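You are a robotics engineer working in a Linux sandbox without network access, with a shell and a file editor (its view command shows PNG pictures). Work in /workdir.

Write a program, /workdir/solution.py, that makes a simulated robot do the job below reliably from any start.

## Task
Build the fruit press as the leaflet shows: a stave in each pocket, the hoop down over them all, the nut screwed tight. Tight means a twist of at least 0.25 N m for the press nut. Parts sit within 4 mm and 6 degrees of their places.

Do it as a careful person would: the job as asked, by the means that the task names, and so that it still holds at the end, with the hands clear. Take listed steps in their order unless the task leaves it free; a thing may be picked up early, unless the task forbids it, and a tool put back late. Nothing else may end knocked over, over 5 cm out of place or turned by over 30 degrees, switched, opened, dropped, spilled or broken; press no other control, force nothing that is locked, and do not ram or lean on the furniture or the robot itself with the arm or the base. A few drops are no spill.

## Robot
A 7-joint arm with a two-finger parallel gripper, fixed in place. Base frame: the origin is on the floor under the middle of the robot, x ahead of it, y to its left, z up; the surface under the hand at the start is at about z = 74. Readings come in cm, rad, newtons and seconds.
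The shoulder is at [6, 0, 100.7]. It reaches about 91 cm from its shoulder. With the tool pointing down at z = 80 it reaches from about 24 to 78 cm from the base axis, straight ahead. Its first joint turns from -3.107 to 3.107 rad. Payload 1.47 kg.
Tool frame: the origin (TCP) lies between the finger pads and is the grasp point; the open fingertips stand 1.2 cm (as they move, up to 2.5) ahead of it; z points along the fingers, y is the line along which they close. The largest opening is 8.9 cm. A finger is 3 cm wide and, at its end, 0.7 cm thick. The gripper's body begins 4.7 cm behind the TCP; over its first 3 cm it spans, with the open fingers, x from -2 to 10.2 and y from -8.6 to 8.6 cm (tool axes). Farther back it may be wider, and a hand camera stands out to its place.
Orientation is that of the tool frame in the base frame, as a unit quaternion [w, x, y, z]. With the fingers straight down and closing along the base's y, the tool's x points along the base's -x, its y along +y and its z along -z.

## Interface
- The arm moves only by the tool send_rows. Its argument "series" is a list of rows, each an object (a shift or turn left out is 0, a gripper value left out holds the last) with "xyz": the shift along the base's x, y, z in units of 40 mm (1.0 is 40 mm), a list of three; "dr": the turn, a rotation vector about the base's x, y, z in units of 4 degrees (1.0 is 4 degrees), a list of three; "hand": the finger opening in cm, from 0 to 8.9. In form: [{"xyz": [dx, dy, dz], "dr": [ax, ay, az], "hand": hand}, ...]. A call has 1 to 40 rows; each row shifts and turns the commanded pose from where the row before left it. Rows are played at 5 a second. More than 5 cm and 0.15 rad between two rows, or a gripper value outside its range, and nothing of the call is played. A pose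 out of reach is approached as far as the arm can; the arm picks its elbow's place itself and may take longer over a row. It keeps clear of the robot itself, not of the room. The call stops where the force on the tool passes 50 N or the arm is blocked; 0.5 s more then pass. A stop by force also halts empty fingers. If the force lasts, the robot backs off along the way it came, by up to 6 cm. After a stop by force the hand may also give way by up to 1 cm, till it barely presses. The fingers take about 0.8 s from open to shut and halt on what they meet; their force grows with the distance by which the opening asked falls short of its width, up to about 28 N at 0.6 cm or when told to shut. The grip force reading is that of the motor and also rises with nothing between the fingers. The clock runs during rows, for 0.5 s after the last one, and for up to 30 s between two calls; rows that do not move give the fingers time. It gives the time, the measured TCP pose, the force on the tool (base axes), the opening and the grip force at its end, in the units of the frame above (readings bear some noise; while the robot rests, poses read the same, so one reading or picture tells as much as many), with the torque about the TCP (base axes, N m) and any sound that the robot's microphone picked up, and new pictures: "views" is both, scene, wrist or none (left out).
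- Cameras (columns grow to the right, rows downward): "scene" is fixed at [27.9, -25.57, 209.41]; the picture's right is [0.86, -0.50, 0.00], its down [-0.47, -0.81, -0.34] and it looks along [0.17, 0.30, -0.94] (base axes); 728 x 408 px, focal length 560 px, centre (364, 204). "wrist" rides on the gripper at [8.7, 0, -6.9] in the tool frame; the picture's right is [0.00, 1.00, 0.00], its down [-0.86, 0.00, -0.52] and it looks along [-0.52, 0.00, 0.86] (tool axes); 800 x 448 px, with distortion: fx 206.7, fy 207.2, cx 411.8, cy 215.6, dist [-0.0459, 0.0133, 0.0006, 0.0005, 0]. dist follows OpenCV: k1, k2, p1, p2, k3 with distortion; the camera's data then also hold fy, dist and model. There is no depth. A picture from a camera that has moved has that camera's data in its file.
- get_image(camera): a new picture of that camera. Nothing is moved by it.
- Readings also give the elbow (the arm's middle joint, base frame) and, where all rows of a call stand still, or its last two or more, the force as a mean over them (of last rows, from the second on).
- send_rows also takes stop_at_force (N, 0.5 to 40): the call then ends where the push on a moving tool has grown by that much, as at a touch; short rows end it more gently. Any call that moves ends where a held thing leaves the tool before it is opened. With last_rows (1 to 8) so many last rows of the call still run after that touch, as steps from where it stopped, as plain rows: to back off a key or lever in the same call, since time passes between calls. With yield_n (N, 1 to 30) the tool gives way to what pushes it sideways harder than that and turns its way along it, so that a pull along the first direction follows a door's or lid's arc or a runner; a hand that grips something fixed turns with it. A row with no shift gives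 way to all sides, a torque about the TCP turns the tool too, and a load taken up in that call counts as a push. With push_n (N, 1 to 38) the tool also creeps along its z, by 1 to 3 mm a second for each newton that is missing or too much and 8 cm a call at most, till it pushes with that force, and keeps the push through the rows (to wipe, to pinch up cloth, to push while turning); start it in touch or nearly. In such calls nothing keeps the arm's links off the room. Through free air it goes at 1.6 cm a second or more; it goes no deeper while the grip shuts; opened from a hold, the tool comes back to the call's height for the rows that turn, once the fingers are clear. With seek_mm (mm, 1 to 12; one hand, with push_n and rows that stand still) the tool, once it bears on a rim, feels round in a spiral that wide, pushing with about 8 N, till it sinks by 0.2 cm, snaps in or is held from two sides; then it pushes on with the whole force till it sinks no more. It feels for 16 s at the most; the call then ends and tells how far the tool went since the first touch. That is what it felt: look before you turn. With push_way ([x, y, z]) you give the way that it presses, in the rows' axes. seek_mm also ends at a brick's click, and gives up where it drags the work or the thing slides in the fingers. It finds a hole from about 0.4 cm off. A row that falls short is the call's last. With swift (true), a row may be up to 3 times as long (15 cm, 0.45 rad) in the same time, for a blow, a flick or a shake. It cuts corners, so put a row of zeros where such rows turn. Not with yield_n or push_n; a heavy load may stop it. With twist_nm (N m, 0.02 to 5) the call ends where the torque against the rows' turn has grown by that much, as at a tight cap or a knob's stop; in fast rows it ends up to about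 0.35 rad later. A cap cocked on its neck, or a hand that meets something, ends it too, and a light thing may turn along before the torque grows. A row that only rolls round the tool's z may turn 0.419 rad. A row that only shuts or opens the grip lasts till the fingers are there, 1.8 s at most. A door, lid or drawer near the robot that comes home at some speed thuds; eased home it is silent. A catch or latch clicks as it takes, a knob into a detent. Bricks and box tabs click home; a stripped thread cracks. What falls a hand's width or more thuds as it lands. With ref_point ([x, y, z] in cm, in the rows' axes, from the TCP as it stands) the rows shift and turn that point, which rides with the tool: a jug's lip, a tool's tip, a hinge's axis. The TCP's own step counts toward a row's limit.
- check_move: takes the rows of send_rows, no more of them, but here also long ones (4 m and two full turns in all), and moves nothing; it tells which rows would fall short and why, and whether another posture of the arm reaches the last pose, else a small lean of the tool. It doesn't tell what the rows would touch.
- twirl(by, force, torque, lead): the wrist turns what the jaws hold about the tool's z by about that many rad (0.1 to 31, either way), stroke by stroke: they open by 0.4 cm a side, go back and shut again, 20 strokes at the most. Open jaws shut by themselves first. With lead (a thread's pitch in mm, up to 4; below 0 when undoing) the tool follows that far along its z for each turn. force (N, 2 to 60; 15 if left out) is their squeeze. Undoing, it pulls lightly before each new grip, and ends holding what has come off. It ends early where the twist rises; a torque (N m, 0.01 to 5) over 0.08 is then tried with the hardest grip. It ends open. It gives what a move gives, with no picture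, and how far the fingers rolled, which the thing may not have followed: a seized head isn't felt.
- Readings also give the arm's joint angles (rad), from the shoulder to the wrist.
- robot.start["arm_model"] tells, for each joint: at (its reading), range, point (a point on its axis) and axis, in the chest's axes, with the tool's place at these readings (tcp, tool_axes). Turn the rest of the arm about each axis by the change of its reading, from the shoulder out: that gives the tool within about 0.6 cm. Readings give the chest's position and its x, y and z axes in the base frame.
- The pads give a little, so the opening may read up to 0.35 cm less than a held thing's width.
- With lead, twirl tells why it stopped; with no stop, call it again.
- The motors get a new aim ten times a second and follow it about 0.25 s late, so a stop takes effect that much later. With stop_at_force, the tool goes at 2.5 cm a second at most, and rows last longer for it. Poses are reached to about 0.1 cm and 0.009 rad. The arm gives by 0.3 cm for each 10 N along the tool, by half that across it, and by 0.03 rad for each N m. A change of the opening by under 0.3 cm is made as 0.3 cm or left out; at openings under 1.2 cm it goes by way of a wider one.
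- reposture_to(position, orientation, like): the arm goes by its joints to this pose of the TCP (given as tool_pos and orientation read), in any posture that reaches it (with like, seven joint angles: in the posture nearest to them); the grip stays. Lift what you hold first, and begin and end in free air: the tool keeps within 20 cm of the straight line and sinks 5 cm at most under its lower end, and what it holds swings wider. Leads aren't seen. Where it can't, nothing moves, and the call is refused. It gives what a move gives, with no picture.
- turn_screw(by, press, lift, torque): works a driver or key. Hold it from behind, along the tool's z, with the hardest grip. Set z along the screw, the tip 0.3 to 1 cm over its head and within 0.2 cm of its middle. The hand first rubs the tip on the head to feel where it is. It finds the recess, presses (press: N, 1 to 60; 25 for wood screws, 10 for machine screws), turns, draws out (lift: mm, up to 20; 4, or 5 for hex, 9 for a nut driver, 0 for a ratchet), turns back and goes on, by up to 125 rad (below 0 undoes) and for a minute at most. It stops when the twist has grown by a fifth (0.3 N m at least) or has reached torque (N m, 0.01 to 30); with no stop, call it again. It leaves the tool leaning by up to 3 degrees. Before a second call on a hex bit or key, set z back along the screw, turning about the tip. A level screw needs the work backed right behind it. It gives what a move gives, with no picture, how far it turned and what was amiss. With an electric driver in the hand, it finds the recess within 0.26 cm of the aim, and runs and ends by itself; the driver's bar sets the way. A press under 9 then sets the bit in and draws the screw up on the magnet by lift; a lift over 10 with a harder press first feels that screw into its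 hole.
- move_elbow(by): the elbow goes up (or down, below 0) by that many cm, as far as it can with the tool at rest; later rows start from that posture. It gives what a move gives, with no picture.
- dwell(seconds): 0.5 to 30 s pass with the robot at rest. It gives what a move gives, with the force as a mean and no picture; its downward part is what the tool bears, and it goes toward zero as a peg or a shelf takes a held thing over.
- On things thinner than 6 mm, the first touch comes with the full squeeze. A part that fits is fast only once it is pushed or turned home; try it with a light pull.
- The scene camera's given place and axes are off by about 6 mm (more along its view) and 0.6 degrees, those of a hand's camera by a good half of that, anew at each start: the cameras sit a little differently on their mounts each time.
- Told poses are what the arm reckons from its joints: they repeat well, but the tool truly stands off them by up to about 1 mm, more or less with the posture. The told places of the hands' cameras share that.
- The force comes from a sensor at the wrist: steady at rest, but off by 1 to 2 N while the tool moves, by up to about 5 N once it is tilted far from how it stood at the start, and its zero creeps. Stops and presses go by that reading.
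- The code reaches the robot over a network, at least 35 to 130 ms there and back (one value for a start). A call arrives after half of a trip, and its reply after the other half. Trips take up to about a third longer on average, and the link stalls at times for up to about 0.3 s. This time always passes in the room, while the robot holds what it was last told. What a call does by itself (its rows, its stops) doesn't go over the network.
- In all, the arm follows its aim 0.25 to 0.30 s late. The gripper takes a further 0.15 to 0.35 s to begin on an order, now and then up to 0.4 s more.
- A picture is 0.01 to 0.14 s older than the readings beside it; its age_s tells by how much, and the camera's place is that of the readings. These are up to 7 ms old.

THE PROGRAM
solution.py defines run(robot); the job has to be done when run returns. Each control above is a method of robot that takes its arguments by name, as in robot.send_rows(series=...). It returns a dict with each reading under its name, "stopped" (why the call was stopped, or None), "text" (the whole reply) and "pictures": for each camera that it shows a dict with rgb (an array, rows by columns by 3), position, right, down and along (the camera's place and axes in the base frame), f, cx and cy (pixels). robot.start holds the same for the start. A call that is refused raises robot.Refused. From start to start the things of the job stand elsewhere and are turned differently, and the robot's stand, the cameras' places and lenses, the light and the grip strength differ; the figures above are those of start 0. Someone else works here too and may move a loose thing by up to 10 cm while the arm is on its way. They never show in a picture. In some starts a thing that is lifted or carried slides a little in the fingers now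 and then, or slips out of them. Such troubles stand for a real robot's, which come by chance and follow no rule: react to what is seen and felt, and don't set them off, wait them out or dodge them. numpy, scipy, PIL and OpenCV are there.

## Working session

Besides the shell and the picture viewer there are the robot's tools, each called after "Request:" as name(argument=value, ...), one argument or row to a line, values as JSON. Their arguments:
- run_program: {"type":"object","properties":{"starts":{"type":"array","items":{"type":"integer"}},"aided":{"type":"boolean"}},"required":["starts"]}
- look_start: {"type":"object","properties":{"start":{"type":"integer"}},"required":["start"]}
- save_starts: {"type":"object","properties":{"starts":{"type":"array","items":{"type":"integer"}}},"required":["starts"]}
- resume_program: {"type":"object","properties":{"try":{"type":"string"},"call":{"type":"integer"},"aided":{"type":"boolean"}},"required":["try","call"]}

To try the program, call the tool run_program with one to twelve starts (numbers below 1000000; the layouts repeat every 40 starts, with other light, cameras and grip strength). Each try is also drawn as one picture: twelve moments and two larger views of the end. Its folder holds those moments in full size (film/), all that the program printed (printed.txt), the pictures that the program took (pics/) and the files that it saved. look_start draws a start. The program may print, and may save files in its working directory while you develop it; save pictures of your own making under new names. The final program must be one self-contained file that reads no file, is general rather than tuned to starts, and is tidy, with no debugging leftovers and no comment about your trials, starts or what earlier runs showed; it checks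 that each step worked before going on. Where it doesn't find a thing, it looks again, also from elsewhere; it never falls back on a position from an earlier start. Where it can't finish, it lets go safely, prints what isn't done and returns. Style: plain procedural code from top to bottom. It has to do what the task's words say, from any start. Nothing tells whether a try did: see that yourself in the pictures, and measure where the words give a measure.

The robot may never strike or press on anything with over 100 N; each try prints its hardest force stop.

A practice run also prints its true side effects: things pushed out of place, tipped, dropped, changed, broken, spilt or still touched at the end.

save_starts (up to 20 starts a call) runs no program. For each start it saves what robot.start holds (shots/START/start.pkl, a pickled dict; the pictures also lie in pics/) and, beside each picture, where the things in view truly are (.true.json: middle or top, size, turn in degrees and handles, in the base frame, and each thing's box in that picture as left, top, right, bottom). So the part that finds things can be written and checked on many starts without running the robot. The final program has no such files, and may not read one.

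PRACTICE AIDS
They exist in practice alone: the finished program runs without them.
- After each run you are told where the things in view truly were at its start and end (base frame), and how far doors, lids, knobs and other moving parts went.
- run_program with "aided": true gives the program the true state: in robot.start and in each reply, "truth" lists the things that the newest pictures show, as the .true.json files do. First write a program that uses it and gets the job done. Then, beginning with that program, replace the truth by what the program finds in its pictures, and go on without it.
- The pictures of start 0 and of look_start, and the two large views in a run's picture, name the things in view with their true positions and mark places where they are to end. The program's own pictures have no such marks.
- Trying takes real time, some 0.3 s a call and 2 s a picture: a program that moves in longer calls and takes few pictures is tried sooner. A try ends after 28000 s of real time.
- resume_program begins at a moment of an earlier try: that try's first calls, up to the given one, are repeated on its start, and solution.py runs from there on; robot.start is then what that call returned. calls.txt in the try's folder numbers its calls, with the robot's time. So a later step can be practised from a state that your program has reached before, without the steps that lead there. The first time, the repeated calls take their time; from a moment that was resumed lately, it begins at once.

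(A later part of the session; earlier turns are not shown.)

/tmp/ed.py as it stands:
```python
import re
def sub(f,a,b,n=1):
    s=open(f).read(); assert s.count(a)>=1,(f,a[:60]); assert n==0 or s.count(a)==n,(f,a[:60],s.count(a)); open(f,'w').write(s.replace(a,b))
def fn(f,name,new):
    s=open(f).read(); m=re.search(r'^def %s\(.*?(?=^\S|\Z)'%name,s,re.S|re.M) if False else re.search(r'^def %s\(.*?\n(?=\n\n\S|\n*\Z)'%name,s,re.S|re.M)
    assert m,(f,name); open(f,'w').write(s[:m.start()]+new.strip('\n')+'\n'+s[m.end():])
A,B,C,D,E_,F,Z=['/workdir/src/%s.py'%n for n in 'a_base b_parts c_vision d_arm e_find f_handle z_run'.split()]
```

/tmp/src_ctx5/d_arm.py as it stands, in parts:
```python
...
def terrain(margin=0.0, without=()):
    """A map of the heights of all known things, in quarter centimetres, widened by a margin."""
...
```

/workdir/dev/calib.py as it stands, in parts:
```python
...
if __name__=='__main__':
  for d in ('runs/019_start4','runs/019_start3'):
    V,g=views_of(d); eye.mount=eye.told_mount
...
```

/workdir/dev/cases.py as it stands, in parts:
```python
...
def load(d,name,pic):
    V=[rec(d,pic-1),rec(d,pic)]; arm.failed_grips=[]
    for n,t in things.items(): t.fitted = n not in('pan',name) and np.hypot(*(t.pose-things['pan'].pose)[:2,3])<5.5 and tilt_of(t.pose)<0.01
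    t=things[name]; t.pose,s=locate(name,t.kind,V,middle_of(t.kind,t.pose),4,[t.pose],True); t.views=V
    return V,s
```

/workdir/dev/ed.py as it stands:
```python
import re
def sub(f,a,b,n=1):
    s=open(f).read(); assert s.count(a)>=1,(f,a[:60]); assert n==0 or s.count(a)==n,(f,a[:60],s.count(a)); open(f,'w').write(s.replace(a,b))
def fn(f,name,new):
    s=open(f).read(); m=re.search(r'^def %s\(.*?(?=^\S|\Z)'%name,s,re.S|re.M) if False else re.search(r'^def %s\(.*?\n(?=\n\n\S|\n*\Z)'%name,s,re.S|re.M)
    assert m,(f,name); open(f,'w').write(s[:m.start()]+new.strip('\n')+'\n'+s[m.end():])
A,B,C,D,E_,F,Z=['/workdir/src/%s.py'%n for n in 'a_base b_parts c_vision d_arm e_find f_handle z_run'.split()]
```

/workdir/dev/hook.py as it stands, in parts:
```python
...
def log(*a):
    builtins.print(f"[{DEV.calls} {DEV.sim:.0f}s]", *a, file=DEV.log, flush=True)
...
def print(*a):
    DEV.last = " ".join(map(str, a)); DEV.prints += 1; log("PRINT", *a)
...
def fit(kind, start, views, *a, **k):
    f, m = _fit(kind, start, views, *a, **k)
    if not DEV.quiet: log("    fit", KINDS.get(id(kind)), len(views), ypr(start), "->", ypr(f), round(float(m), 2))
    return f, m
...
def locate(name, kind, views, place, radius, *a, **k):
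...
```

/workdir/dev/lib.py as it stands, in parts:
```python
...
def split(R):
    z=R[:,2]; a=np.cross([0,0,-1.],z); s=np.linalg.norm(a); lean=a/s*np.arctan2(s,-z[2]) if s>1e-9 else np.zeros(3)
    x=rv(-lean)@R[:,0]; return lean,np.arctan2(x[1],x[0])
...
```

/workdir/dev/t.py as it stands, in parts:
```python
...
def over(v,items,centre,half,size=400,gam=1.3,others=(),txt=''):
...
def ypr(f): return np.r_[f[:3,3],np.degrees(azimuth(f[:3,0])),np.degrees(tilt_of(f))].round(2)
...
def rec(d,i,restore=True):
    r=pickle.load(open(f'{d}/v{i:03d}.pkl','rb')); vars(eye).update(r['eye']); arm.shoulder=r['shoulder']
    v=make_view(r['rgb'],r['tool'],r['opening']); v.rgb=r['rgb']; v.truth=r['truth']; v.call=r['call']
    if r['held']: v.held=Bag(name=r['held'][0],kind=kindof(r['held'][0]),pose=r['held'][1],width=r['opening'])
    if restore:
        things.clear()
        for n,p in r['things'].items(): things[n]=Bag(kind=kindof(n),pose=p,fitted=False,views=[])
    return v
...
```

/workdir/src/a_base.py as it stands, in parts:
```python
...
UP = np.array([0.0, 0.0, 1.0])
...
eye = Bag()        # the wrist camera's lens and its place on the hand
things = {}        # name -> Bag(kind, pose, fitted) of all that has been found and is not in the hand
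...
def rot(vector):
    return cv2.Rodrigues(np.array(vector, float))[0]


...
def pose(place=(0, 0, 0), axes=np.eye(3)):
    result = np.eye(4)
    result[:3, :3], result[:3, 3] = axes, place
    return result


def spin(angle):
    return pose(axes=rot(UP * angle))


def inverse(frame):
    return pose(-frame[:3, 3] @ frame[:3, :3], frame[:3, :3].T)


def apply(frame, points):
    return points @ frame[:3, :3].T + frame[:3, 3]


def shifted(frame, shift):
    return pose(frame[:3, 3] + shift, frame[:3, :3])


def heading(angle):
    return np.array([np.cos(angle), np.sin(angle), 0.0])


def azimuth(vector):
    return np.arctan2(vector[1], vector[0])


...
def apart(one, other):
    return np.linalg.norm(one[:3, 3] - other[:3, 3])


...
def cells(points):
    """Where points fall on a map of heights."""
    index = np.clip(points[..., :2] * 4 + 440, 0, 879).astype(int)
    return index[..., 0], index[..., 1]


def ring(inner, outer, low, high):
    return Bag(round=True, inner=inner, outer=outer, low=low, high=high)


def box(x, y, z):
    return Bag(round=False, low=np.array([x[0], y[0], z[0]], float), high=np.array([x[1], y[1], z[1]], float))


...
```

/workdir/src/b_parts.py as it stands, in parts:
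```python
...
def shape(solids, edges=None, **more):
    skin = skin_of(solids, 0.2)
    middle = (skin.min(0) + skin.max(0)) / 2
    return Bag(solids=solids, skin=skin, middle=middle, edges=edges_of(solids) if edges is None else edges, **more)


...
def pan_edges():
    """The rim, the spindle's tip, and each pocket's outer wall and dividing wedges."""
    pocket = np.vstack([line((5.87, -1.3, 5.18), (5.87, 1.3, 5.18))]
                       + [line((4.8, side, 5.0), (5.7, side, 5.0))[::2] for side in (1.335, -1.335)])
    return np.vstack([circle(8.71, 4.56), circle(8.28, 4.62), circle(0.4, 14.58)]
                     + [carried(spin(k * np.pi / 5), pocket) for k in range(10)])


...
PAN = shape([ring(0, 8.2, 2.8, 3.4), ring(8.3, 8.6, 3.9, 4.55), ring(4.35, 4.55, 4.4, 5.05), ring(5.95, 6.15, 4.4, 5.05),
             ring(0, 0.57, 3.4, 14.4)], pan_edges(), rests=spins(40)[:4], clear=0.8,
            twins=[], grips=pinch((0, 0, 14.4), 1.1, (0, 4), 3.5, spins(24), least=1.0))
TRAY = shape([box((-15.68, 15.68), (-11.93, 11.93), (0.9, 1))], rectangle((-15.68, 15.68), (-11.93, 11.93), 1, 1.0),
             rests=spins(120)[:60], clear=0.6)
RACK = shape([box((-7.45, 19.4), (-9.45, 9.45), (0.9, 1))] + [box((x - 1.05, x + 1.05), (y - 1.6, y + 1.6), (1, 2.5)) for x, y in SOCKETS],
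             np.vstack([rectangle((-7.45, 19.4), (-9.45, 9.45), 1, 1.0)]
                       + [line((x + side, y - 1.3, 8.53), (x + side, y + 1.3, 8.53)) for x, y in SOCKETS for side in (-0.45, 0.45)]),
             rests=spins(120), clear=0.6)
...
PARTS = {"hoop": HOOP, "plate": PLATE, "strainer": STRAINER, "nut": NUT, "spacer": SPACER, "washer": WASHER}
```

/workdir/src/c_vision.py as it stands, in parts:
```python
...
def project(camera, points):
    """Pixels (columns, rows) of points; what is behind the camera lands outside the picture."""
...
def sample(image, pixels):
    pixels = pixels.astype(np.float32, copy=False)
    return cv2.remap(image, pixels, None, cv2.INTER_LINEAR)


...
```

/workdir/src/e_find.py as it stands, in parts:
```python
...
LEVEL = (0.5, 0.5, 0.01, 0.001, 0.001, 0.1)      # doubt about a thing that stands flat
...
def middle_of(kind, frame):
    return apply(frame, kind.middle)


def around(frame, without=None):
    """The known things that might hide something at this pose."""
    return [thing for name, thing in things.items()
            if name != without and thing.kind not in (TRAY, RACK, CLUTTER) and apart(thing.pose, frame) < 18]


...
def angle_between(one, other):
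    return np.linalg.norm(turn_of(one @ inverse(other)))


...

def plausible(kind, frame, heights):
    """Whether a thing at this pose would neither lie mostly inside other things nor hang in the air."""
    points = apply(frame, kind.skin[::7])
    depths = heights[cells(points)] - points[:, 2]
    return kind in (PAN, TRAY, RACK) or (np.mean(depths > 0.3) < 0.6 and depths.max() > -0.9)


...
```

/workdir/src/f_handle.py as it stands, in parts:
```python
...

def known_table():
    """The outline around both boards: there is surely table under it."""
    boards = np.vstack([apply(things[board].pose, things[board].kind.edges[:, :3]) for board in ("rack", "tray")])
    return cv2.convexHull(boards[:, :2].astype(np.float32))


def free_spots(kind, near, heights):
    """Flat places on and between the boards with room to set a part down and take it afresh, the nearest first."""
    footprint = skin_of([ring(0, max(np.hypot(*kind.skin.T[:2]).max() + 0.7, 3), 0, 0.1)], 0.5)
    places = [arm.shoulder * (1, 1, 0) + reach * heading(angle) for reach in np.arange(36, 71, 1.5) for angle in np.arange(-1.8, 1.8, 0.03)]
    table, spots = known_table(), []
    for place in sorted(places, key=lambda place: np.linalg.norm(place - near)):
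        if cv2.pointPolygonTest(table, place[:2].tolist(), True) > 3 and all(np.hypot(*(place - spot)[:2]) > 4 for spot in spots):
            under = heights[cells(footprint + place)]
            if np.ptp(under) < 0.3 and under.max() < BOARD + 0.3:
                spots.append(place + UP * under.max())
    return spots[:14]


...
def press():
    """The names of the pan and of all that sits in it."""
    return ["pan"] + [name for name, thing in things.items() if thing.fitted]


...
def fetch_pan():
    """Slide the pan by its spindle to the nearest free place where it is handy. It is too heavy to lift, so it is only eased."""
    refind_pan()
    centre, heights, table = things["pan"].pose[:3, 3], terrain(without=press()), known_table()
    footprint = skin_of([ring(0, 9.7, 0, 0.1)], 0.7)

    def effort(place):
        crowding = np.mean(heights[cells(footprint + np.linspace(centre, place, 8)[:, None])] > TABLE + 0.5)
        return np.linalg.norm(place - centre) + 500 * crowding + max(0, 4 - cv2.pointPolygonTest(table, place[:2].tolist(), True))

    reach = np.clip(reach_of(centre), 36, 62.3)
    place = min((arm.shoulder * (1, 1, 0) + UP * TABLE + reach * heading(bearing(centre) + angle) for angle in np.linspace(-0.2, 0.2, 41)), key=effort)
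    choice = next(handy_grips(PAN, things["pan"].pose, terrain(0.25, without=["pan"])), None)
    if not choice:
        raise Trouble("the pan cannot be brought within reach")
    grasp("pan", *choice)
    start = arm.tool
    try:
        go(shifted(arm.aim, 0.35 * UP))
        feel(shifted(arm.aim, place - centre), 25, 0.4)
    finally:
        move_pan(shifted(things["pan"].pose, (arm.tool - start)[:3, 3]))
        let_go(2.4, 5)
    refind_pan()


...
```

View /tmp/m.png

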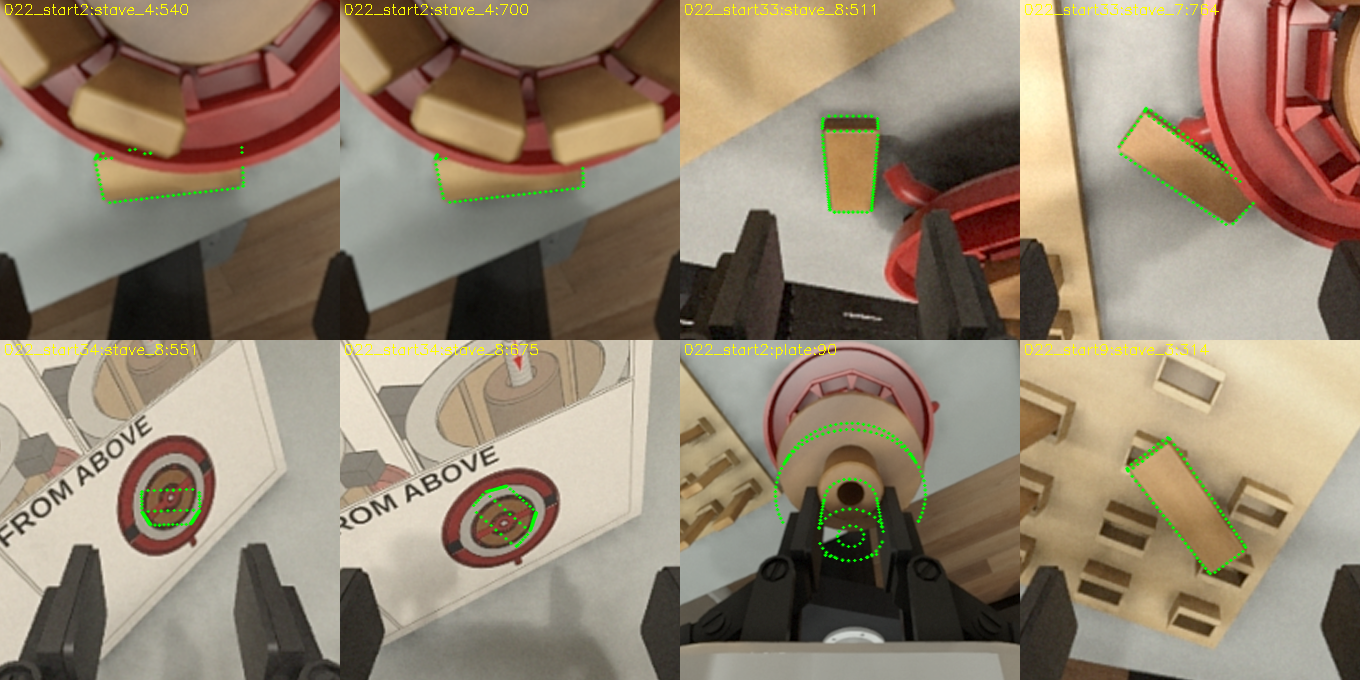

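```bash
cd /workdir; cat > /tmp/a.py <<'E'
exec(open('/workdir/dev/t.py').read())
import re,collections,json
seen=set()
for d in sorted(glob.glob('/workdir/runs/02[12]_*')+glob.glob('/workdir/runs/019_*')):
    k=d.split('start')[1]
    if k in seen: continue
    seen.add(k); v=rec(d,16); hull=known_table(); out=[]
    for n in PARTS:
        v=rec(d,12)
        if n in things: out.append(cv2.pointPolygonTest(hull,things[n].pose[:2,3].tolist(),True))
    R=inverse(things['rack'].pose)
    print(k,'tray in rack',ypr(R@things['tray'].pose)[[0,1,3]],'pan',ypr(R@things['pan'].pose)[:2],'min inside',np.round(min(out),1))
print(json.dumps([t for t in json.load(open(sorted(glob.glob('/workdir/shots/0/pics/*scene*.true.json'))[0])) if 'leaf' in t['name'] or 'board' in t['name'] or 'rack' in t['name']])[:900])
R=collections.defaultdict(list)
for d in glob.glob('/workdir/runs/019_*')+glob.glob('/workdir/runs/02[12]_*'):
    for l in open(d+'/log.txt'):
        if 'STEP install' in l: part=l.split()[4]
        if 'STEP' in l: cur=l.split('STEP')[1].split()[0]
        m=re.search(r'fit PAN 1 .* (-?[\d.]+)$',l)
        if m and cur in('hover','insert'): R[part,cur].append(float(m.group(1)))
for k,v in R.items(): print(k,len(v),np.sort(v)[:9],np.median(v))
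E
python3 /tmp/a.py
```

```text
27 tray in rack [ 10.57 -56.04   7.5 ] pan [ 12.6  -26.27] min inside 1.7
3 tray in rack [  2.4  -59.16  -0.92] pan [ -3.32 -28.21] min inside -3.0
30 tray in rack [ 13.22 -59.26  10.63] pan [  3.74 -28.77] min inside 1.7
4 tray in rack [  2.44 -53.77  -8.05] pan [  4.03 -27.19] min inside -0.7
6 tray in rack [  4.92 -57.95   3.55] pan [ -1.73 -23.66] min inside -2.3
8 tray in rack [ 23.76 -50.82  18.6 ] pan [ 18.03 -24.73] min inside -1.9
12 tray in rack [ 10.16 -59.17   0.54] pan [  6.5  -28.14] min inside -3.3
24 tray in rack [  3.56 -53.1    4.53] pan [ -0.42 -25.08] min inside -2.3
32 tray in rack [  4.38 -60.22   4.91] pan [ 14.86 -28.32] min inside -2.8
36 tray in rack [ -0.48 -52.84  -7.91] pan [ -3.29 -24.24] min inside -10.3Traceback (most recent call last):
  File "/tmp/a.py", line 12, in <module>
    print(k,'tray in rack',ypr(R@things['tray'].pose)[[0,1,3]],'pan',ypr(R@things['pan'].pose)[:2],'min inside',np.round(min(out),1))
                                 ~~~~~~^^^^^^^^
KeyError: 'tray'
```

```bash
cd /workdir; cat > /tmp/a.py <<'E'
exec(open('/workdir/dev/t.py').read())
import re,collections,json,os
R=collections.defaultdict(list)
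for d in glob.glob('/workdir/runs/019_*')+glob.glob('/workdir/runs/02[12]_*'):
    for l in open(d+'/log.txt'):
        if 'STEP install' in l: part=l.split()[4]
        if 'STEP' in l: cur=l.split('STEP')[1].split()[0]
        m=re.search(r'fit PAN 1 .* (-?[\d.]+)$',l)
        if m and cur in('hover','insert'): R[part,cur].append(float(m.group(1)))
for k,v in R.items(): print(k,len(v),np.sort(v)[:8],np.median(v))
rows=[]
for s in sorted(os.listdir('/workdir/shots'),key=lambda x:int(x) if x.isdigit() else 0):
    fs=glob.glob(f'/workdir/shots/{s}/**/*.true.json',recursive=True); T=[]
    for f in fs:
        j=json.load(open(f)); T+= j if isinstance(j,list) else j.get('things',[])
    if s=='0': print({t['name']:(t.get('size'),t.get('turn')) for t in T if 'stave' not in t['name']})
    g=lambda n:[t for t in T if n in t['name']]
    L=g('press leaflet'); P=g('press pan'); B_=g('parts board'); S=g('stave')
    if L and P and B_:
        c=lambda t:np.array(t.get('centre') or t.get('middle')); u=heading(np.radians(L[0]['turn'])); n=np.cross(UP,u); n*=np.sign(n@(c(L[0])*(1,1,0)))
        rows.append([int(s),n@(c(L[0])-c(P[0])),n@(c(L[0])-c(B_[0])),u@(c(L[0])-c(P[0])),n@c(L[0])])
print(np.array(rows).round(0)[:14])
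E
python3 /tmp/a.py
```

```text
Traceback (most recent call last):
  File "/tmp/a.py", line 9, in <module>
    if m and cur in('hover','insert'): R[part,cur].append(float(m.group(1)))
             ^^^
NameError: name 'cur' is not defined. Did you mean: 'chr'?
```

```bash
cd /workdir; sed -i 's/^R=collections/cur=None;R=collections/' /tmp/a.py; python3 /tmp/a.py; ls shots | wc -l
```

```text
('strainer', 'hover') 16 [0.82 0.83 0.84 0.86 0.88 0.88 0.88 0.88] 0.88
('strainer', 'insert') 14 [0.84 0.85 0.87 0.88 0.88 0.88 0.89 0.89] 0.89
('plate', 'hover') 15 [0.8  0.84 0.86 0.86 0.9  0.9  0.9  0.91] 0.91
('plate', 'insert') 14 [0.9  0.9  0.91 0.91 0.92 0.93 0.93 0.93] 0.93
('stave', 'hover') 130 [0.5  0.5  0.5  0.51 0.51 0.51 0.52 0.52] 0.86
('hoop', 'hover') 10 [0.64 0.71 0.72 0.73 0.77 0.77 0.79 0.79] 0.77
('spacer', 'hover') 9 [0.73 0.73 0.76 0.79 0.8  0.8  0.8  0.82] 0.8
('spacer', 'insert') 9 [0.72 0.75 0.8  0.8  0.81 0.82 0.83 0.83] 0.81
('washer', 'hover') 11 [0.5  0.6  0.62 0.75 0.77 0.8  0.8  0.81] 0.8
('washer', 'insert') 10 [0.46 0.58 0.77 0.8  0.8  0.82 0.83 0.83] 0.81
('nut', 'hover') 8 [0.75 0.83 0.84 0.85 0.86 0.86 0.88 0.88] 0.855
('nut', 'insert') 8 [0.79 0.8  0.84 0.85 0.86 0.86 0.86 0.87] 0.855
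{'press pan': ([17.4, 19.0, 14.6], None), 'basket hoop': ([16.8, 12.7, 1.8], None), 'strainer disc': ([8.2, 8.2, 1.4], None), 'pressing plate': ([8.4, 8.4, 4.2], None), 'spacer block': ([4.2, 4.2, 3.2], None), 'thrust washer': ([3.4, 3.4, 0.8], None)}
[]
40
```

```bash
cd /workdir; ls runs/022_start0 | grep -v pkl; ls runs/022_start0/film runs/022_start0/pics | head -24; grep -rl "press leaflet" --include=*.json --include=*.txt . | head -5; cat > /tmp/a.py <<'E'
exec(open('/workdir/dev/t.py').read())
ims=[]
for d in ['019_start27','019_start8','021_start36','022_start34','022_start0','022_start33','019_start3','021_start32']:
    rec('/workdir/runs/'+d,16); v=rec('/workdir/runs/'+d,6,False); w=rec('/workdir/runs/'+d,0,False)
    rack,tray=things['rack'].pose[:3,3],things['tray'].pose[:3,3]
    B_=pose(things['pan'].pose[:3,3],rot(UP*(azimuth(apply(things['rack'].pose,RACK.middle)-tray)-np.pi/2)))
    X,Y=np.meshgrid(np.linspace(50,-35,255),np.linspace(55,-55,330),indexing='ij'); P=apply(B_,np.stack([X,Y,0*X],-1))
    im=np.zeros((255,330,3),np.uint8)
    for u in (w,v):
        px=project(u.tool@eye.mount,P); s=sample(u.rgb,px); ok=(px[...,0]>0)&(px[...,0]<799)&(px[...,1]>0)&(px[...,1]<(270 if u is v else 440)); im[ok]=s[ok]
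    im=np.ascontiguousarray(im[:,:,::-1])
    h=apply(inverse(B_),np.c_[known_table()[:,0],np.full(len(known_table()),74.)])
    cv2.polylines(im,[np.c_[(55-h[:,1])*3,(50-h[:,0])*3].astype(np.int32)],True,(0,255,0)); cv2.putText(im,d,(3,14),0,0.5,(0,255,255),1); ims.append(im)
cv2.imwrite('/tmp/m.png',np.vstack([np.hstack(ims[:4]),np.hstack(ims[4:])]))
E
python3 /tmp/a.py
```

```text
calls.txt
film
film.png
log.txt
pics
printed.txt
solution.py
runs/022_start0/film:
00_0s.png
01_33s.png
02_165s.png
03_210s.png
04_315s.png
05_394s.png
06_564s.png
07_701s.png
08_964s.png
09_1189s.png
10_1545s.png
11_1646s.png

runs/022_start0/pics:
000_scene.json
000_scene.png
000_wrist.json
000_wrist.png
005_wrist.json
005_wrist.png
008_wrist.json
008_wrist.png
010_wrist.jsonTraceback (most recent call last):
  File "/tmp/a.py", line 5, in <module>
    rack,tray=things['rack'].pose[:3,3],things['tray'].pose[:3,3]
                                        ~~~~~~^^^^^^^^
KeyError: 'tray'
```

View /tmp/m.png

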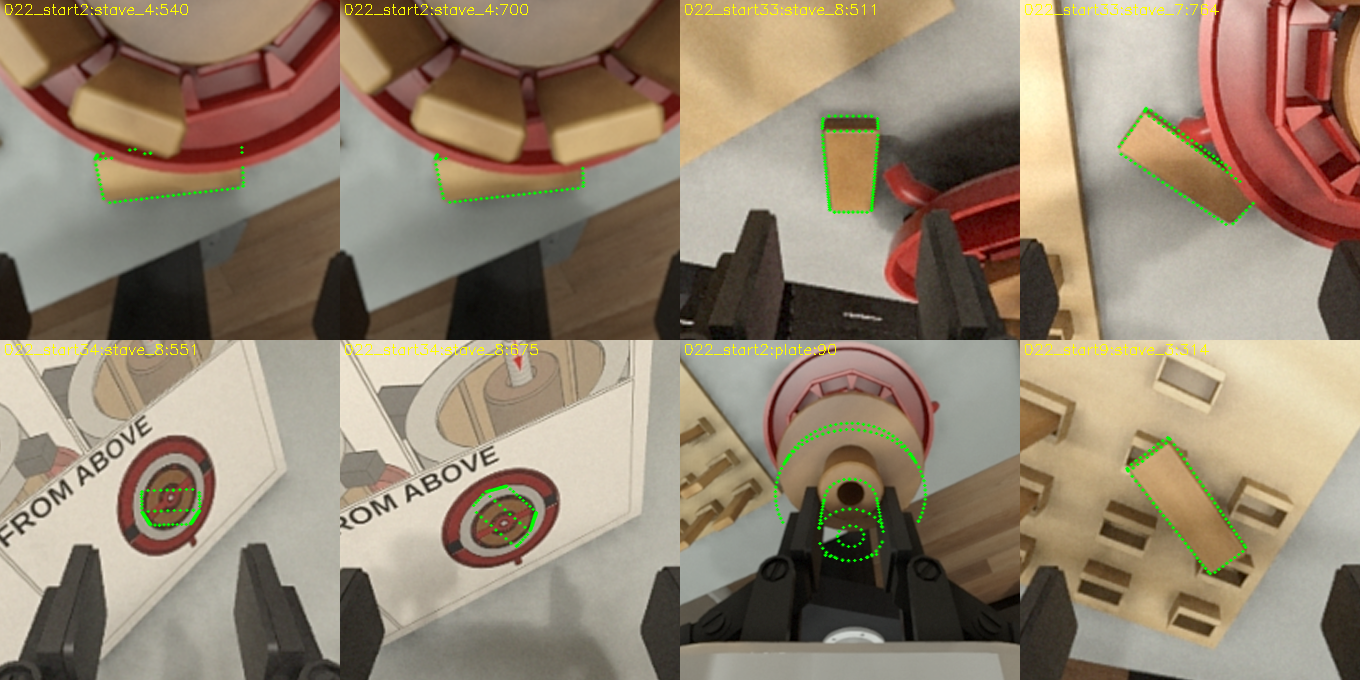

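```bash
cd /workdir; grep -E "LOCATE (rack|tray)" runs/022_start34/log.txt | sed -E 's/ +/ /g' | cut -c1-100; for d in runs/019_* runs/02[12]_*; do echo -n "$(basename $d):"; grep -E "LOCATE (rack|tray)" $d/log.txt | sed -E 's/.*\] ([0-9.]+) [0-9]+s.*/\1/' | tr '\n' ' '; echo; done | paste - - -; sed -i 's#+d,16)#+d,22 if d[-2:]!="34" else 30)#' /tmp/a.py; python3 /tmp/a.py
```

```text
[20 43s] LOCATE rack 45 [33.26 43.18 73.99 45.84 0.02] 1.28 119s 
[26 82s] LOCATE rack 4 [33.25 43.36 73.99 46.05 0.02] 1.26 0s 
[26 82s] LOCATE tray 45 [ 33.89 52.76 74. 136.54 0.01] 1.02 41s 
[31 105s] LOCATE tray 4 [ 33.93 52.97 74. 136.73 0. ] 0.68 1s 
[36 114s] LOCATE tray 20 [58.62 20.62 74. 45.5 0.01] 0.8 14s 
[40 125s] LOCATE tray 4 [58.63 20.37 74. 44.03 0.01] 0.78 1s 
[44 132s] LOCATE tray 20 [ 49.82 24.25 74. 135.27 0.01] 0.79 14s 
[48 144s] LOCATE tray 4 [50.1 29.3 74. 45.72 0.01] 0.73 1s 
[52 152s] LOCATE tray 20 [75.58 3.04 74. 45.09 0.02] 1.06 10s 
[56 162s] LOCATE tray 4 [77.14 4.59 74. 45.69 0. ] 0.97 1s 
019_start27:	019_start3:	019_start30:
019_start4:	019_start6:	019_start8:
021_start12:1.31 1.23 1.06 1.04 	021_start24:1.33 1.3 0.91 1.02 	021_start27:1.25 1.26 1.05 1.05 
021_start32:1.25 1.26 0.97 0.92 	021_start36:1.26 1.19 1.23 1.2 	021_start4:1.21 1.16 1.03 1.02 
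022_start0:0.58 0.4 1.15 1.27 0.95 1.06 	022_start14:1.28 1.24 1.09 1.1 	022_start2:1.3 1.23 1.05 1.06 
022_start33:1.26 1.24 0.96 0.97 	022_start34:1.28 1.26 1.02 0.68 0.8 0.78 0.79 0.73 1.06 0.97 	022_start9:1.21 1.22 0.99 1.02 
```

View /tmp/m.png

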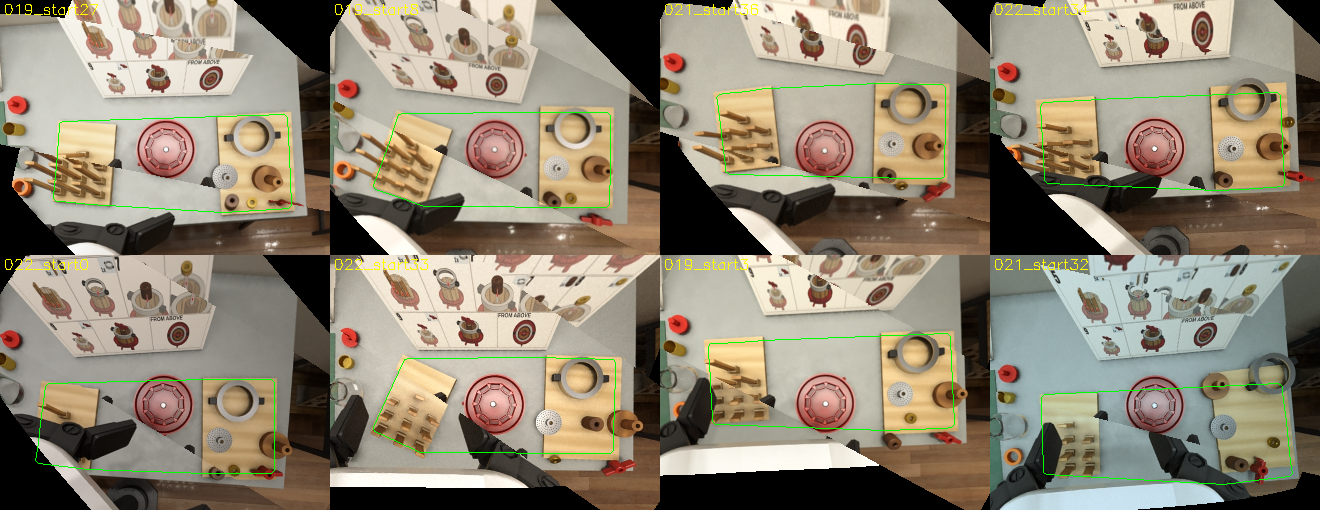

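```bash
cd /workdir; cat > /tmp/a.py <<'E'
exec(open('/workdir/dev/t.py').read())
import re
ims=[]
for d in sorted(glob.glob('/workdir/runs/02[12]_*')):
    for l in open(d+'/log.txt'):
        if ' pic ' in l: pic=int(l.split()[-1])
        if 'LOCATE tray 4' in l: p=pic
    rec(d,p+1); t=things['tray']; V=[rec(d,p-1,False),rec(d,p,False)]
    others=around(t.pose,'tray'); r=[]
    for dx in np.arange(-5,5.1,1):
        f,m=fit(TRAY,t.pose@pose((dx,0,0)),V,LEVEL,others); r.append((round(m/0.6,2),round((inverse(t.pose)@f)[0,3],1)))
    print(d[-11:],sorted({(a,float(b)) for a,b in r},reverse=True)[:1],[ '%.2f@%.1f'%x for x in r[::2]])
    if d[-2:] in('34','32'): ims+=[over(v,[(TRAY,t.pose)],t.pose[:3,3],26,340) for v in V]
cv2.imwrite('/tmp/m.png',np.hstack(ims))
E
python3 /tmp/a.py | sed 's/np.float..//g'
```

```text
021_start12 [((1.16), -0.7)] ['0.97@-5.3', '0.88@-2.9', '1.16@-0.7', '0.91@1.3', '0.81@3.0', '0.85@5.0']
021_start24 [((1.18), -0.0)] ['0.92@-5.1', '0.74@-3.0', '1.15@-1.3', '1.12@0.8', '0.85@2.6', '0.82@4.7']
021_start27 [((1.27), 1.5)] ['0.72@-5.1', '0.99@-3.4', '1.23@-1.3', '1.27@1.5', '0.97@2.6', '0.81@4.4']
021_start32 [((0.99), -0.0)] ['0.53@-4.9', '0.81@-2.7', '0.74@-1.0', '0.64@0.9', '0.56@3.0', '0.70@4.8']
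021_start36 [((1.27), -0.0)] ['0.95@-5.3', '0.93@-2.9', '1.17@-1.5', '1.08@0.7', '0.91@2.6', '0.72@5.0']
/021_start4 [((1.13), 0.0)] ['0.92@-4.9', '0.80@-2.9', '1.01@-1.4', '1.03@0.9', '0.81@2.7', '0.76@4.8']
/022_start0 [((1.32), 0.0)] ['0.88@-4.9', '1.05@-3.0', '1.14@-1.5', '1.07@0.8', '0.80@2.8', '0.81@4.8']
022_start14 [((1.28), -0.0)] ['0.97@-5.1', '0.97@-2.9', '1.11@-1.5', '1.05@0.7', '0.89@2.7', '0.73@4.9']
/022_start2 [((1.27), 0.0)] ['1.09@-4.9', '0.76@-2.9', '1.10@-1.5', '1.15@0.7', '0.83@2.5', '0.81@4.8']
022_start33 [((1.16), 0.0)] ['0.61@-4.9', '0.67@-2.7', '0.95@-0.8', '1.12@1.5', '0.82@2.9', '0.94@5.2']
022_start34 [((1.16), 0.0)] ['0.76@-5.0', '0.72@-3.1', '0.97@-1.3', '1.12@1.5', '0.85@2.9', '0.81@4.8']
/022_start9 [((1.18), 1.5)] ['0.83@-4.8', '0.76@-3.1', '0.94@-0.9', '1.18@1.5', '0.76@3.1', '0.74@4.9']
```

View /tmp/m.png

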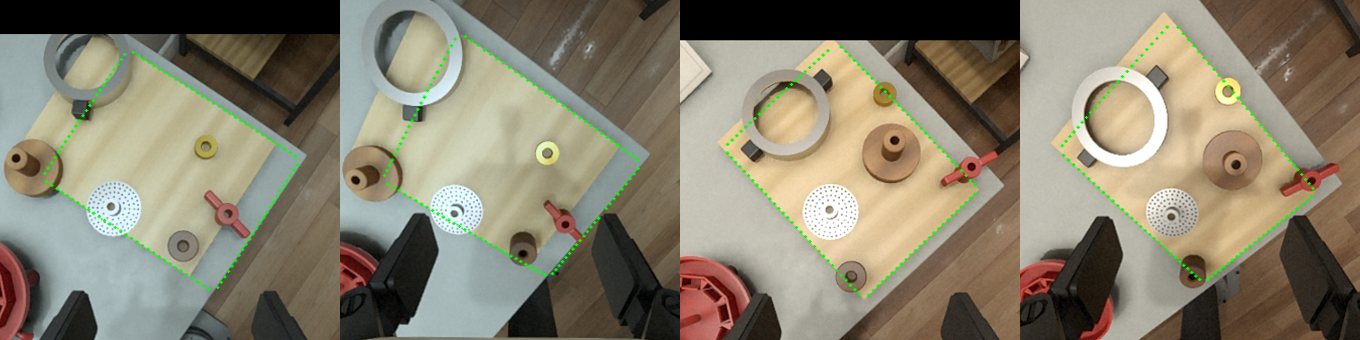

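```bash
cd /workdir; cat > /tmp/a.py <<'E'
exec(open('/workdir/dev/t.py').read())
ims=[]
for d in sorted(glob.glob('/workdir/runs/02[12]_*')):
  out=''
  for nm,kind,xs,ys in(('tray',TRAY,(-15.68,15.68),(-11.93,11.93)),('rack',RACK,(-7.45,19.4),(-9.45,9.45))):
    for l in open(d+'/log.txt'):
        if ' pic ' in l: pic=int(l.split()[-1])
        if f'LOCATE {nm} 4' in l: p=pic
    rec(d,p+1); t=things[nm]; V=[rec(d,p-1,False),rec(d,p,False)]
    X,Y=np.meshgrid(np.arange(-24,26,0.1),np.arange(-17,17,0.1)); P=apply(t.pose,np.stack([X,Y,0*X+1],-1)); v=V[1]
    im=sample(v.image,project(v.tool@eye.mount,P)); T=-np.diff(np.log(im+8)); wood=(T[...,1]>0.2)&(im[...,1]>110)&(T[...,0]<0.25)
    a=wood[(Y[:,0]>ys[0]+1)&(Y[:,0]<ys[1]-1)].mean(0); b=wood[:,(X[0]>xs[0]+4)&(X[0]<xs[1]-4)].mean(1)
    ex=lambda a,c:(c[a>0.25].min(),c[a>0.25].max()) if (a>0.25).any() else (0,0)
    x,y=ex(a,X[0]),ex(b,Y[:,0]); c=np.median(T[wood],0) if wood.any() else 0
    out+=' %s x %.1f %.1f (%.1f) y %.1f %.1f (%.1f)'%(nm,*x,x[1]-x[0],*y,y[1]-y[0])
    if nm=='tray': ims.append(cv2.resize(im[:,:,::-1].astype(np.uint8),None,fx=.45,fy=.45)); out+=' '+str(np.round(c,2))+' table '+str(np.median(T[(abs(Y)>13)&(abs(Y)<14)&(abs(X)<10)],0).round(2))
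  print(d[-7:],out)
cv2.imwrite('/tmp/m.png',np.vstack([np.hstack(ims[:6]),np.hstack(ims[6:])]))
E
python3 /tmp/a.py
```

```text
start12  tray x -18.1 15.0 (33.1) y -12.0 12.0 (24.0) [0.15 0.32] table [0.01 0.11] rack x -7.6 19.4 (27.0) y -9.4 9.6 (19.0)
start24  tray x -17.2 15.7 (32.9) y -12.0 11.9 (23.9) [0.19 0.3 ] table [0.06 0.09] rack x -10.9 19.4 (30.3) y -9.4 9.5 (18.9)
start27  tray x -15.7 17.1 (32.8) y -11.9 11.7 (23.6) [0.14 0.26] table [0.01 0.05] rack x -10.8 12.6 (23.4) y -9.4 9.3 (18.7)
start32  tray x -11.2 21.4 (32.6) y -11.9 11.6 (23.5) [0.02 0.24] table [-0.12  0.01] rack x -10.6 9.4 (20.0) y -9.2 9.2 (18.4)
start36  tray x -17.3 15.7 (33.0) y -12.1 12.0 (24.1) [0.16 0.3 ] table [0.03 0.1 ] rack x -10.9 19.4 (30.3) y -9.5 9.5 (19.0)
_start4  tray x -17.2 15.6 (32.8) y -11.9 11.8 (23.7) [0.14 0.25] table [-0.    0.03] rack x -10.8 19.1 (29.9) y -9.2 9.3 (18.5)
_start0  tray x -14.1 15.6 (29.7) y -11.9 11.8 (23.7) [0.16 0.27] table [0.02 0.05] rack x 4.0 19.2 (15.2) y -9.3 9.4 (18.7)
start14  tray x -17.0 15.4 (32.4) y -11.7 11.7 (23.4) [0.1  0.25] table [-0.06 -0.  ] rack x -10.8 9.4 (20.2) y -9.1 9.2 (18.3)
_start2  tray x -17.1 15.7 (32.8) y -12.0 11.9 (23.9) [0.11 0.29] table [-0.04  0.06] rack x -10.9 19.3 (30.2) y -9.4 9.4 (18.8)
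start33  tray x -15.7 17.3 (33.0) y -11.9 12.0 (23.9) [0.17 0.29] table [0.04 0.08] rack x -10.7 19.3 (30.0) y -9.4 9.5 (18.9)
start34  tray x -15.8 17.2 (33.0) y -12.0 11.9 (23.9) [0.16 0.31] table [0.02 0.09] rack x -11.0 19.4 (30.4) y -9.5 9.5 (19.0)
_start9  tray x -15.7 17.1 (32.8) y -12.0 11.9 (23.9) [0.13 0.28] table [0.   0.07] rack x -7.5 19.1 (26.6) y -9.4 9.4 (18.8)
```

View /tmp/m.png

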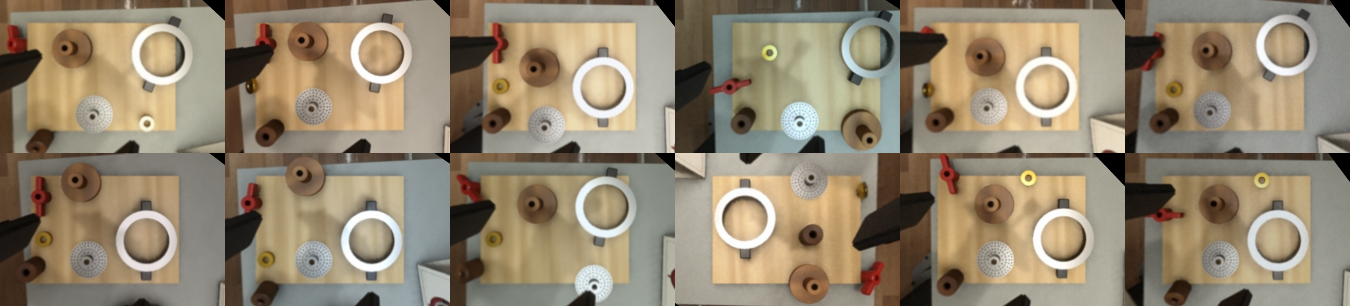

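```bash
cd /workdir; cat > /tmp/e1.py <<'E'
exec(open('/workdir/dev/ed.py').read())
sub(B,'(-15.68, 15.68)','(-16.45, 16.45)',2); sub(B,'(-7.45, 19.4)','(-10.9, 19.4)',2)
fn(E_,'known_table','') if False else None
s=open(F).read(); i=s.index('def known_table'); j=s.index('def free_spots'); open(F,'w').write(s[:i]+s[j:])
sub(F,'''    table, spots = known_table(), []''','''    spots = []''')
sub(F,'cv2.pointPolygonTest(table, place[:2].tolist(), True) > 3','inset(place) > 3')
sub(F,'centre, heights, table = things["pan"].pose[:3, 3], terrain(without=press()), known_table()','centre, heights = things["pan"].pose[:3, 3], terrain(without=press())')
sub(F,'4 - cv2.pointPolygonTest(table, place[:2].tolist(), True)','4 - inset(place)')
fn(E_,'plausible','''
def inset(place):
    """How far a place lies inside the outline around both boards, where there is surely table."""
    boards = np.vstack([apply(things[board].pose, things[board].kind.edges[:, :3]) for board in ("rack", "tray")])
    return cv2.pointPolygonTest(cv2.convexHull(boards[:, :2].astype(np.float32)), place[:2].tolist(), True)


def plausible(kind, frame, heights):
    """Whether a thing at this pose would be on the table, neither inside other things nor hanging in the air."""
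    points = apply(frame, kind.skin[::7])
    depths = heights[cells(points)] - points[:, 2]
    if kind in (PAN, TRAY, RACK):
        return kind is PAN or np.mean(depths > -0.3) < 0.1
    return inset(middle_of(kind, frame)) > -8 and np.mean(depths > 0.3) < 0.75 and depths.max() > -0.9
''')
E
python3 /tmp/e1.py; cat > /tmp/a.py <<'E'
exec(open('/workdir/dev/t.py').read())
for d in sorted(glob.glob('/workdir/runs/02[12]_*'))[int(sys.argv[1])::2]:
  out=''
  for nm,kind in(('rack',RACK),('tray',TRAY)):
    p0=None
    for l in open(d+'/log.txt'):
        if ' pic ' in l: pic=int(l.split()[-1])
        if f'LOCATE {nm} 4 ' in l: p=pic
    rec(d,p+1); t=things[nm]; V=[rec(d,p-1,False),rec(d,p,False)]; W=[rec(d,0,False),rec(d,6,False)]
    if nm=='rack':
        for n in list(things):
            if n!='pan': del things[n]
    f,s=locate(nm,kind,V,middle_of(kind,t.pose),4,[]); t0=time.time()
    g,s2=locate(nm,kind,W,things['pan'].pose[:3,3],45)
    out+=' %s close %.2f moved %.1f wide %.2f off %.1f (%.0fs)'%(nm,s*0.6,apart(f,t.pose),s2*0.6,np.linalg.norm(middle_of(kind,f)-middle_of(kind,g)),time.time()-t0)
  print(d[-7:],out,flush=True)
E
export OMP_NUM_THREADS=1; (python3 /tmp/a.py 0 & python3 /tmp/a.py 1; wait)
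cat > /tmp/b.py <<'E'
exec(open('/workdir/dev/t.py').read())
d='/workdir/runs/022_start33'; rec(d,20); P=things['pan'].pose; ims=[]
sp=shape([box((-0.9,0.9),(-10.4,-8.2),(1.7,3.0))])
for i in (1,2,3,4,5,90,149,148):
    v=rec(d,i,False); ims.append(over(v,[(sp,P)],apply(P,np.array([0,-9,2.5])),5 if i>10 else 5,330))
cv2.imwrite('/tmp/m.png',np.vstack([np.hstack(ims[:4]),np.hstack(ims[4:])]))
E
python3 /tmp/b.py
```

```text
Traceback (most recent call last):
  File "/tmp/a.py", line 15, in <module>
    out+=' %s close %.2f moved %.1f wide %.2f off %.1f (%.0fs)'%(nm,s*0.6,apart(f,t.pose),s2*0.6,np.linalg.norm(middle_of(kind,f)-middle_of(kind,g)),time.time()-t0)
                                                                          ~~~~~^^^^^^^^^^
  File "<string>", line 78, in apart
TypeError: 'NoneType' object is not subscriptable
Traceback (most recent call last):
  File "/tmp/a.py", line 15, in <module>
    out+=' %s close %.2f moved %.1f wide %.2f off %.1f (%.0fs)'%(nm,s*0.6,apart(f,t.pose),s2*0.6,np.linalg.norm(middle_of(kind,f)-middle_of(kind,g)),time.time()-t0)
                                                                          ~~~~~^^^^^^^^^^
  File "<string>", line 78, in apart
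TypeError: 'NoneType' object is not subscriptable
```

View /tmp/m.png

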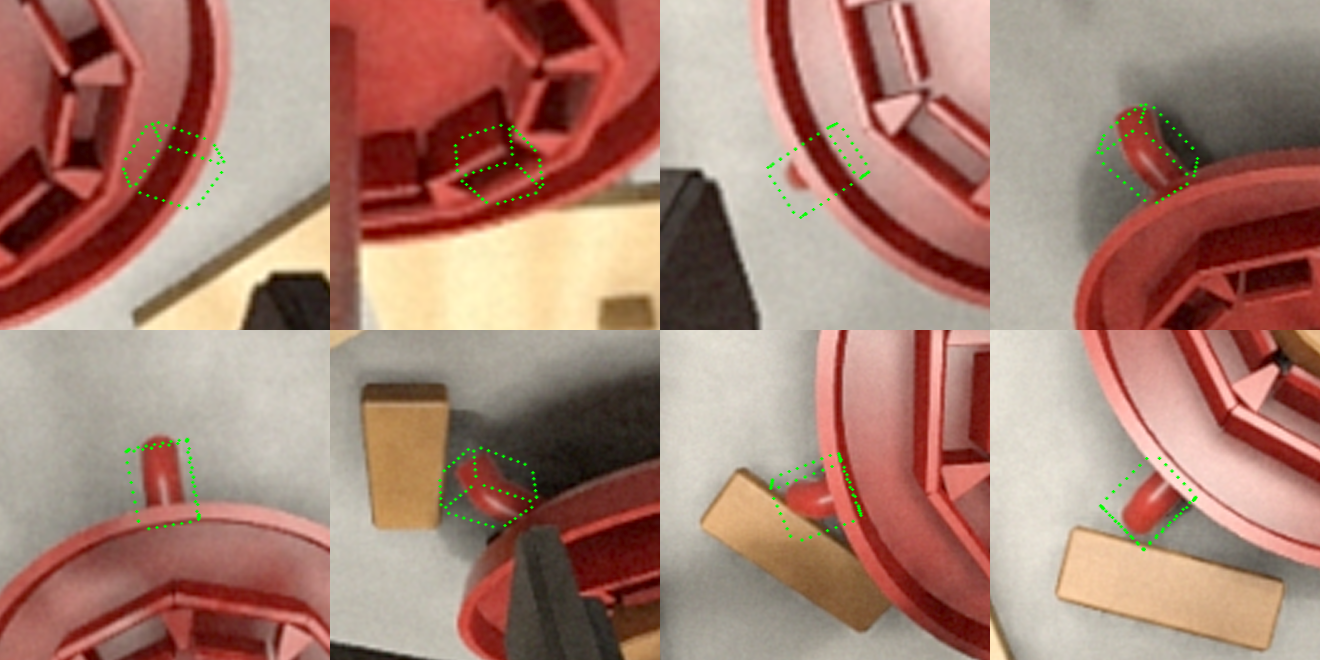

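```bash
cd /workdir; cat > /tmp/e1.py <<'E'
exec(open('/workdir/dev/ed.py').read())
sub(B,'''             ring(0, 0.57, 3.4, 14.4)], pan_edges(),''','''             ring(0, 0.57, 3.4, 14.4), box((-0.55, 0.55), (-10.4, -8.2), (1.5, 2.9))], pan_edges(),''')
E
python3 /tmp/e1.py; sed -i "s/    f,s=locate/    [things.pop(n,0) for n in PARTS]\n    f,s=locate/" /tmp/a.py; export OMP_NUM_THREADS=1; (python3 /tmp/a.py 0 > /tmp/o0 2>&1 & python3 /tmp/a.py 1 > /tmp/o1 2>&1; wait); cat /tmp/o0 /tmp/o1
```

```text
start12  rack close 0.73 moved 0.4 wide 0.78 off 0.4 (45s) tray close 0.76 moved 1.1 wide 0.75 off 0.2 (17s)
start27  rack close 0.69 moved 0.3 wide 0.61 off 0.8 (45s) tray close 0.78 moved 0.9 wide 0.78 off 0.3 (18s)
start36  rack close 0.67 moved 0.1 wide 0.70 off 0.3 (45s) tray close 0.80 moved 0.7 wide 0.80 off 0.1 (13s)
_start0  rack close 0.71 moved 0.5 wide 0.31 off 54.6 (42s) tray close 0.72 moved 0.5 wide 0.69 off 0.1 (16s)
_start2  rack close 0.70 moved 0.3 wide 0.76 off 0.1 (43s) tray close 0.68 moved 0.4 wide 0.67 off 0.2 (16s)
start34  rack close 0.66 moved 0.7 wide 0.73 off 0.3 (42s) tray close 0.59 moved 1.4 wide 0.53 off 7.7 (15s)
start24  rack close 0.73 moved 0.3 wide 0.74 off 0.2 (44s) tray close 0.71 moved 0.5 wide 0.65 off 0.1 (17s)
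start32  rack close 0.72 moved 0.1 wide 0.73 off 0.1 (46s) tray close 0.58 moved 4.9 wide 0.59 off 0.3 (17s)
_start4  rack close 0.66 moved 0.6 wide 0.72 off 0.4 (45s) tray close 0.71 moved 1.3 wide 0.70 off 0.1 (13s)
start14  rack close 0.63 moved 0.1 wide 0.76 off 0.3 (43s) tray close 0.67 moved 0.6 wide 0.63 off 0.4 (17s)
start33  rack close 0.60 moved 0.2 wide 0.63 off 0.3 (43s) tray close 0.54 moved 0.4 wide 0.50 off 0.7 (17s)
_start9  rack close 0.65 moved 0.5 wide 0.53 off 1.4 (40s) tray close 0.71 moved 1.1 wide 0.69 off 0.3 (15s)
```

```bash
cd /workdir; cat > /tmp/a.py <<'E'
exec(open('/workdir/dev/t.py').read())
import re
rng=np.random.default_rng(0); res=[]
for d in sorted(glob.glob('/workdir/runs/022_*')):
    cur=None; pics=[]
    for l in open(d+'/log.txt'):
        if ' pic ' in l: pic=int(l.split()[-1])
        if 'STEP install' in l: part=l.split()[4]
        if 'STEP' in l: cur=l.split('STEP')[1].split()[0]
        m=re.search(r'fit PAN 1 .* (-?[\d.]+)$',l)
        if m and cur=='hover':
            pics.append(pic)
            if float(m.group(1))<0.66: print(d[-7:],pic,part,l.split('PAN 1')[1].strip())
    for p in pics[::4]:
        v=rec(d,p); P=things['pan'].pose; mem=[n for n,t in things.items() if np.hypot(*(t.pose-P)[:2,3])<5.6]; base={n:things[n].pose for n in mem}
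        for k in range(24):
            r=rng.choice([0,0.7,1.5,3,6]); yaw=rng.choice([0,1,1])*rng.uniform(-0.3,0.3)
            Q=shifted(P@spin(yaw),r*heading(rng.uniform(0,7)))
            for n in mem: things[n].pose=Q@inverse(P)@base[n]
            f,m=fit(PAN,Q,[v],(0.1,0.1,0.005,0.0005,0.0005,0.01),around(Q,'pan'),reaches=(5,4,3,2,1.5))
            res.append((r,abs(yaw),apart(f,P),np.degrees(angle_between(f,P)),m))
R=np.array(res); bad=(R[:,2]>0.3)|(R[:,3]>3)
for r in (0,0.7,1.5,3,6):
    s=R[:,0]==r; print(r,'converged',(~bad[s]).mean().round(2),'false marks top',np.sort(R[s&bad,4])[::-1][:8].round(2))
E
python3 /tmp/a.py | sed -E 's/ +/ /g'
```

```text
_start2 99 stave [48.71 13.36 74. 31.36 0. ] -> [48.76 13.2 74. 30.7 0. ] 0.59
_start9 85 hoop [ 55.16 29.8 74. -132.71 0. ] -> [ 55.19 29.8 74. -132.66 0. ] 0.64
_start9 106 washer [ 55.16 29.76 74. -132.61 0. ] -> [ 55.12 29.9 74. -132.77 0. ] 0.62
_start9 114 washer [ 55.13 29.86 74. -132.33 0. ] -> [ 55.05 30.01 74. -132.61 0.01] 0.6
_start9 121 washer [55.2 29.77 74. 4.14 0.01] -> [55.19 29.86 74. 4.42 0.01] 0.5
0 converged 0.49 false marks top [0.8 0.79 0.79 0.79 0.79 0.79 0.79 0.78]
0.7 converged 0.0 false marks top [0.71 0.7 0.68 0.65 0.65 0.65 0.64 0.64]
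1.5 converged 0.0 false marks top [0.46 0.46 0.46 0.46 0.45 0.42 0.41 0.4 ]
3 converged 0.0 false marks top [0.33 0.33 0.3 0.3 0.28 0.27 0.27 0.27]
6 converged 0.0 false marks top [0.16 0.13 0.12 0.11 0.11 0.11 0.1 0.1 ]
```

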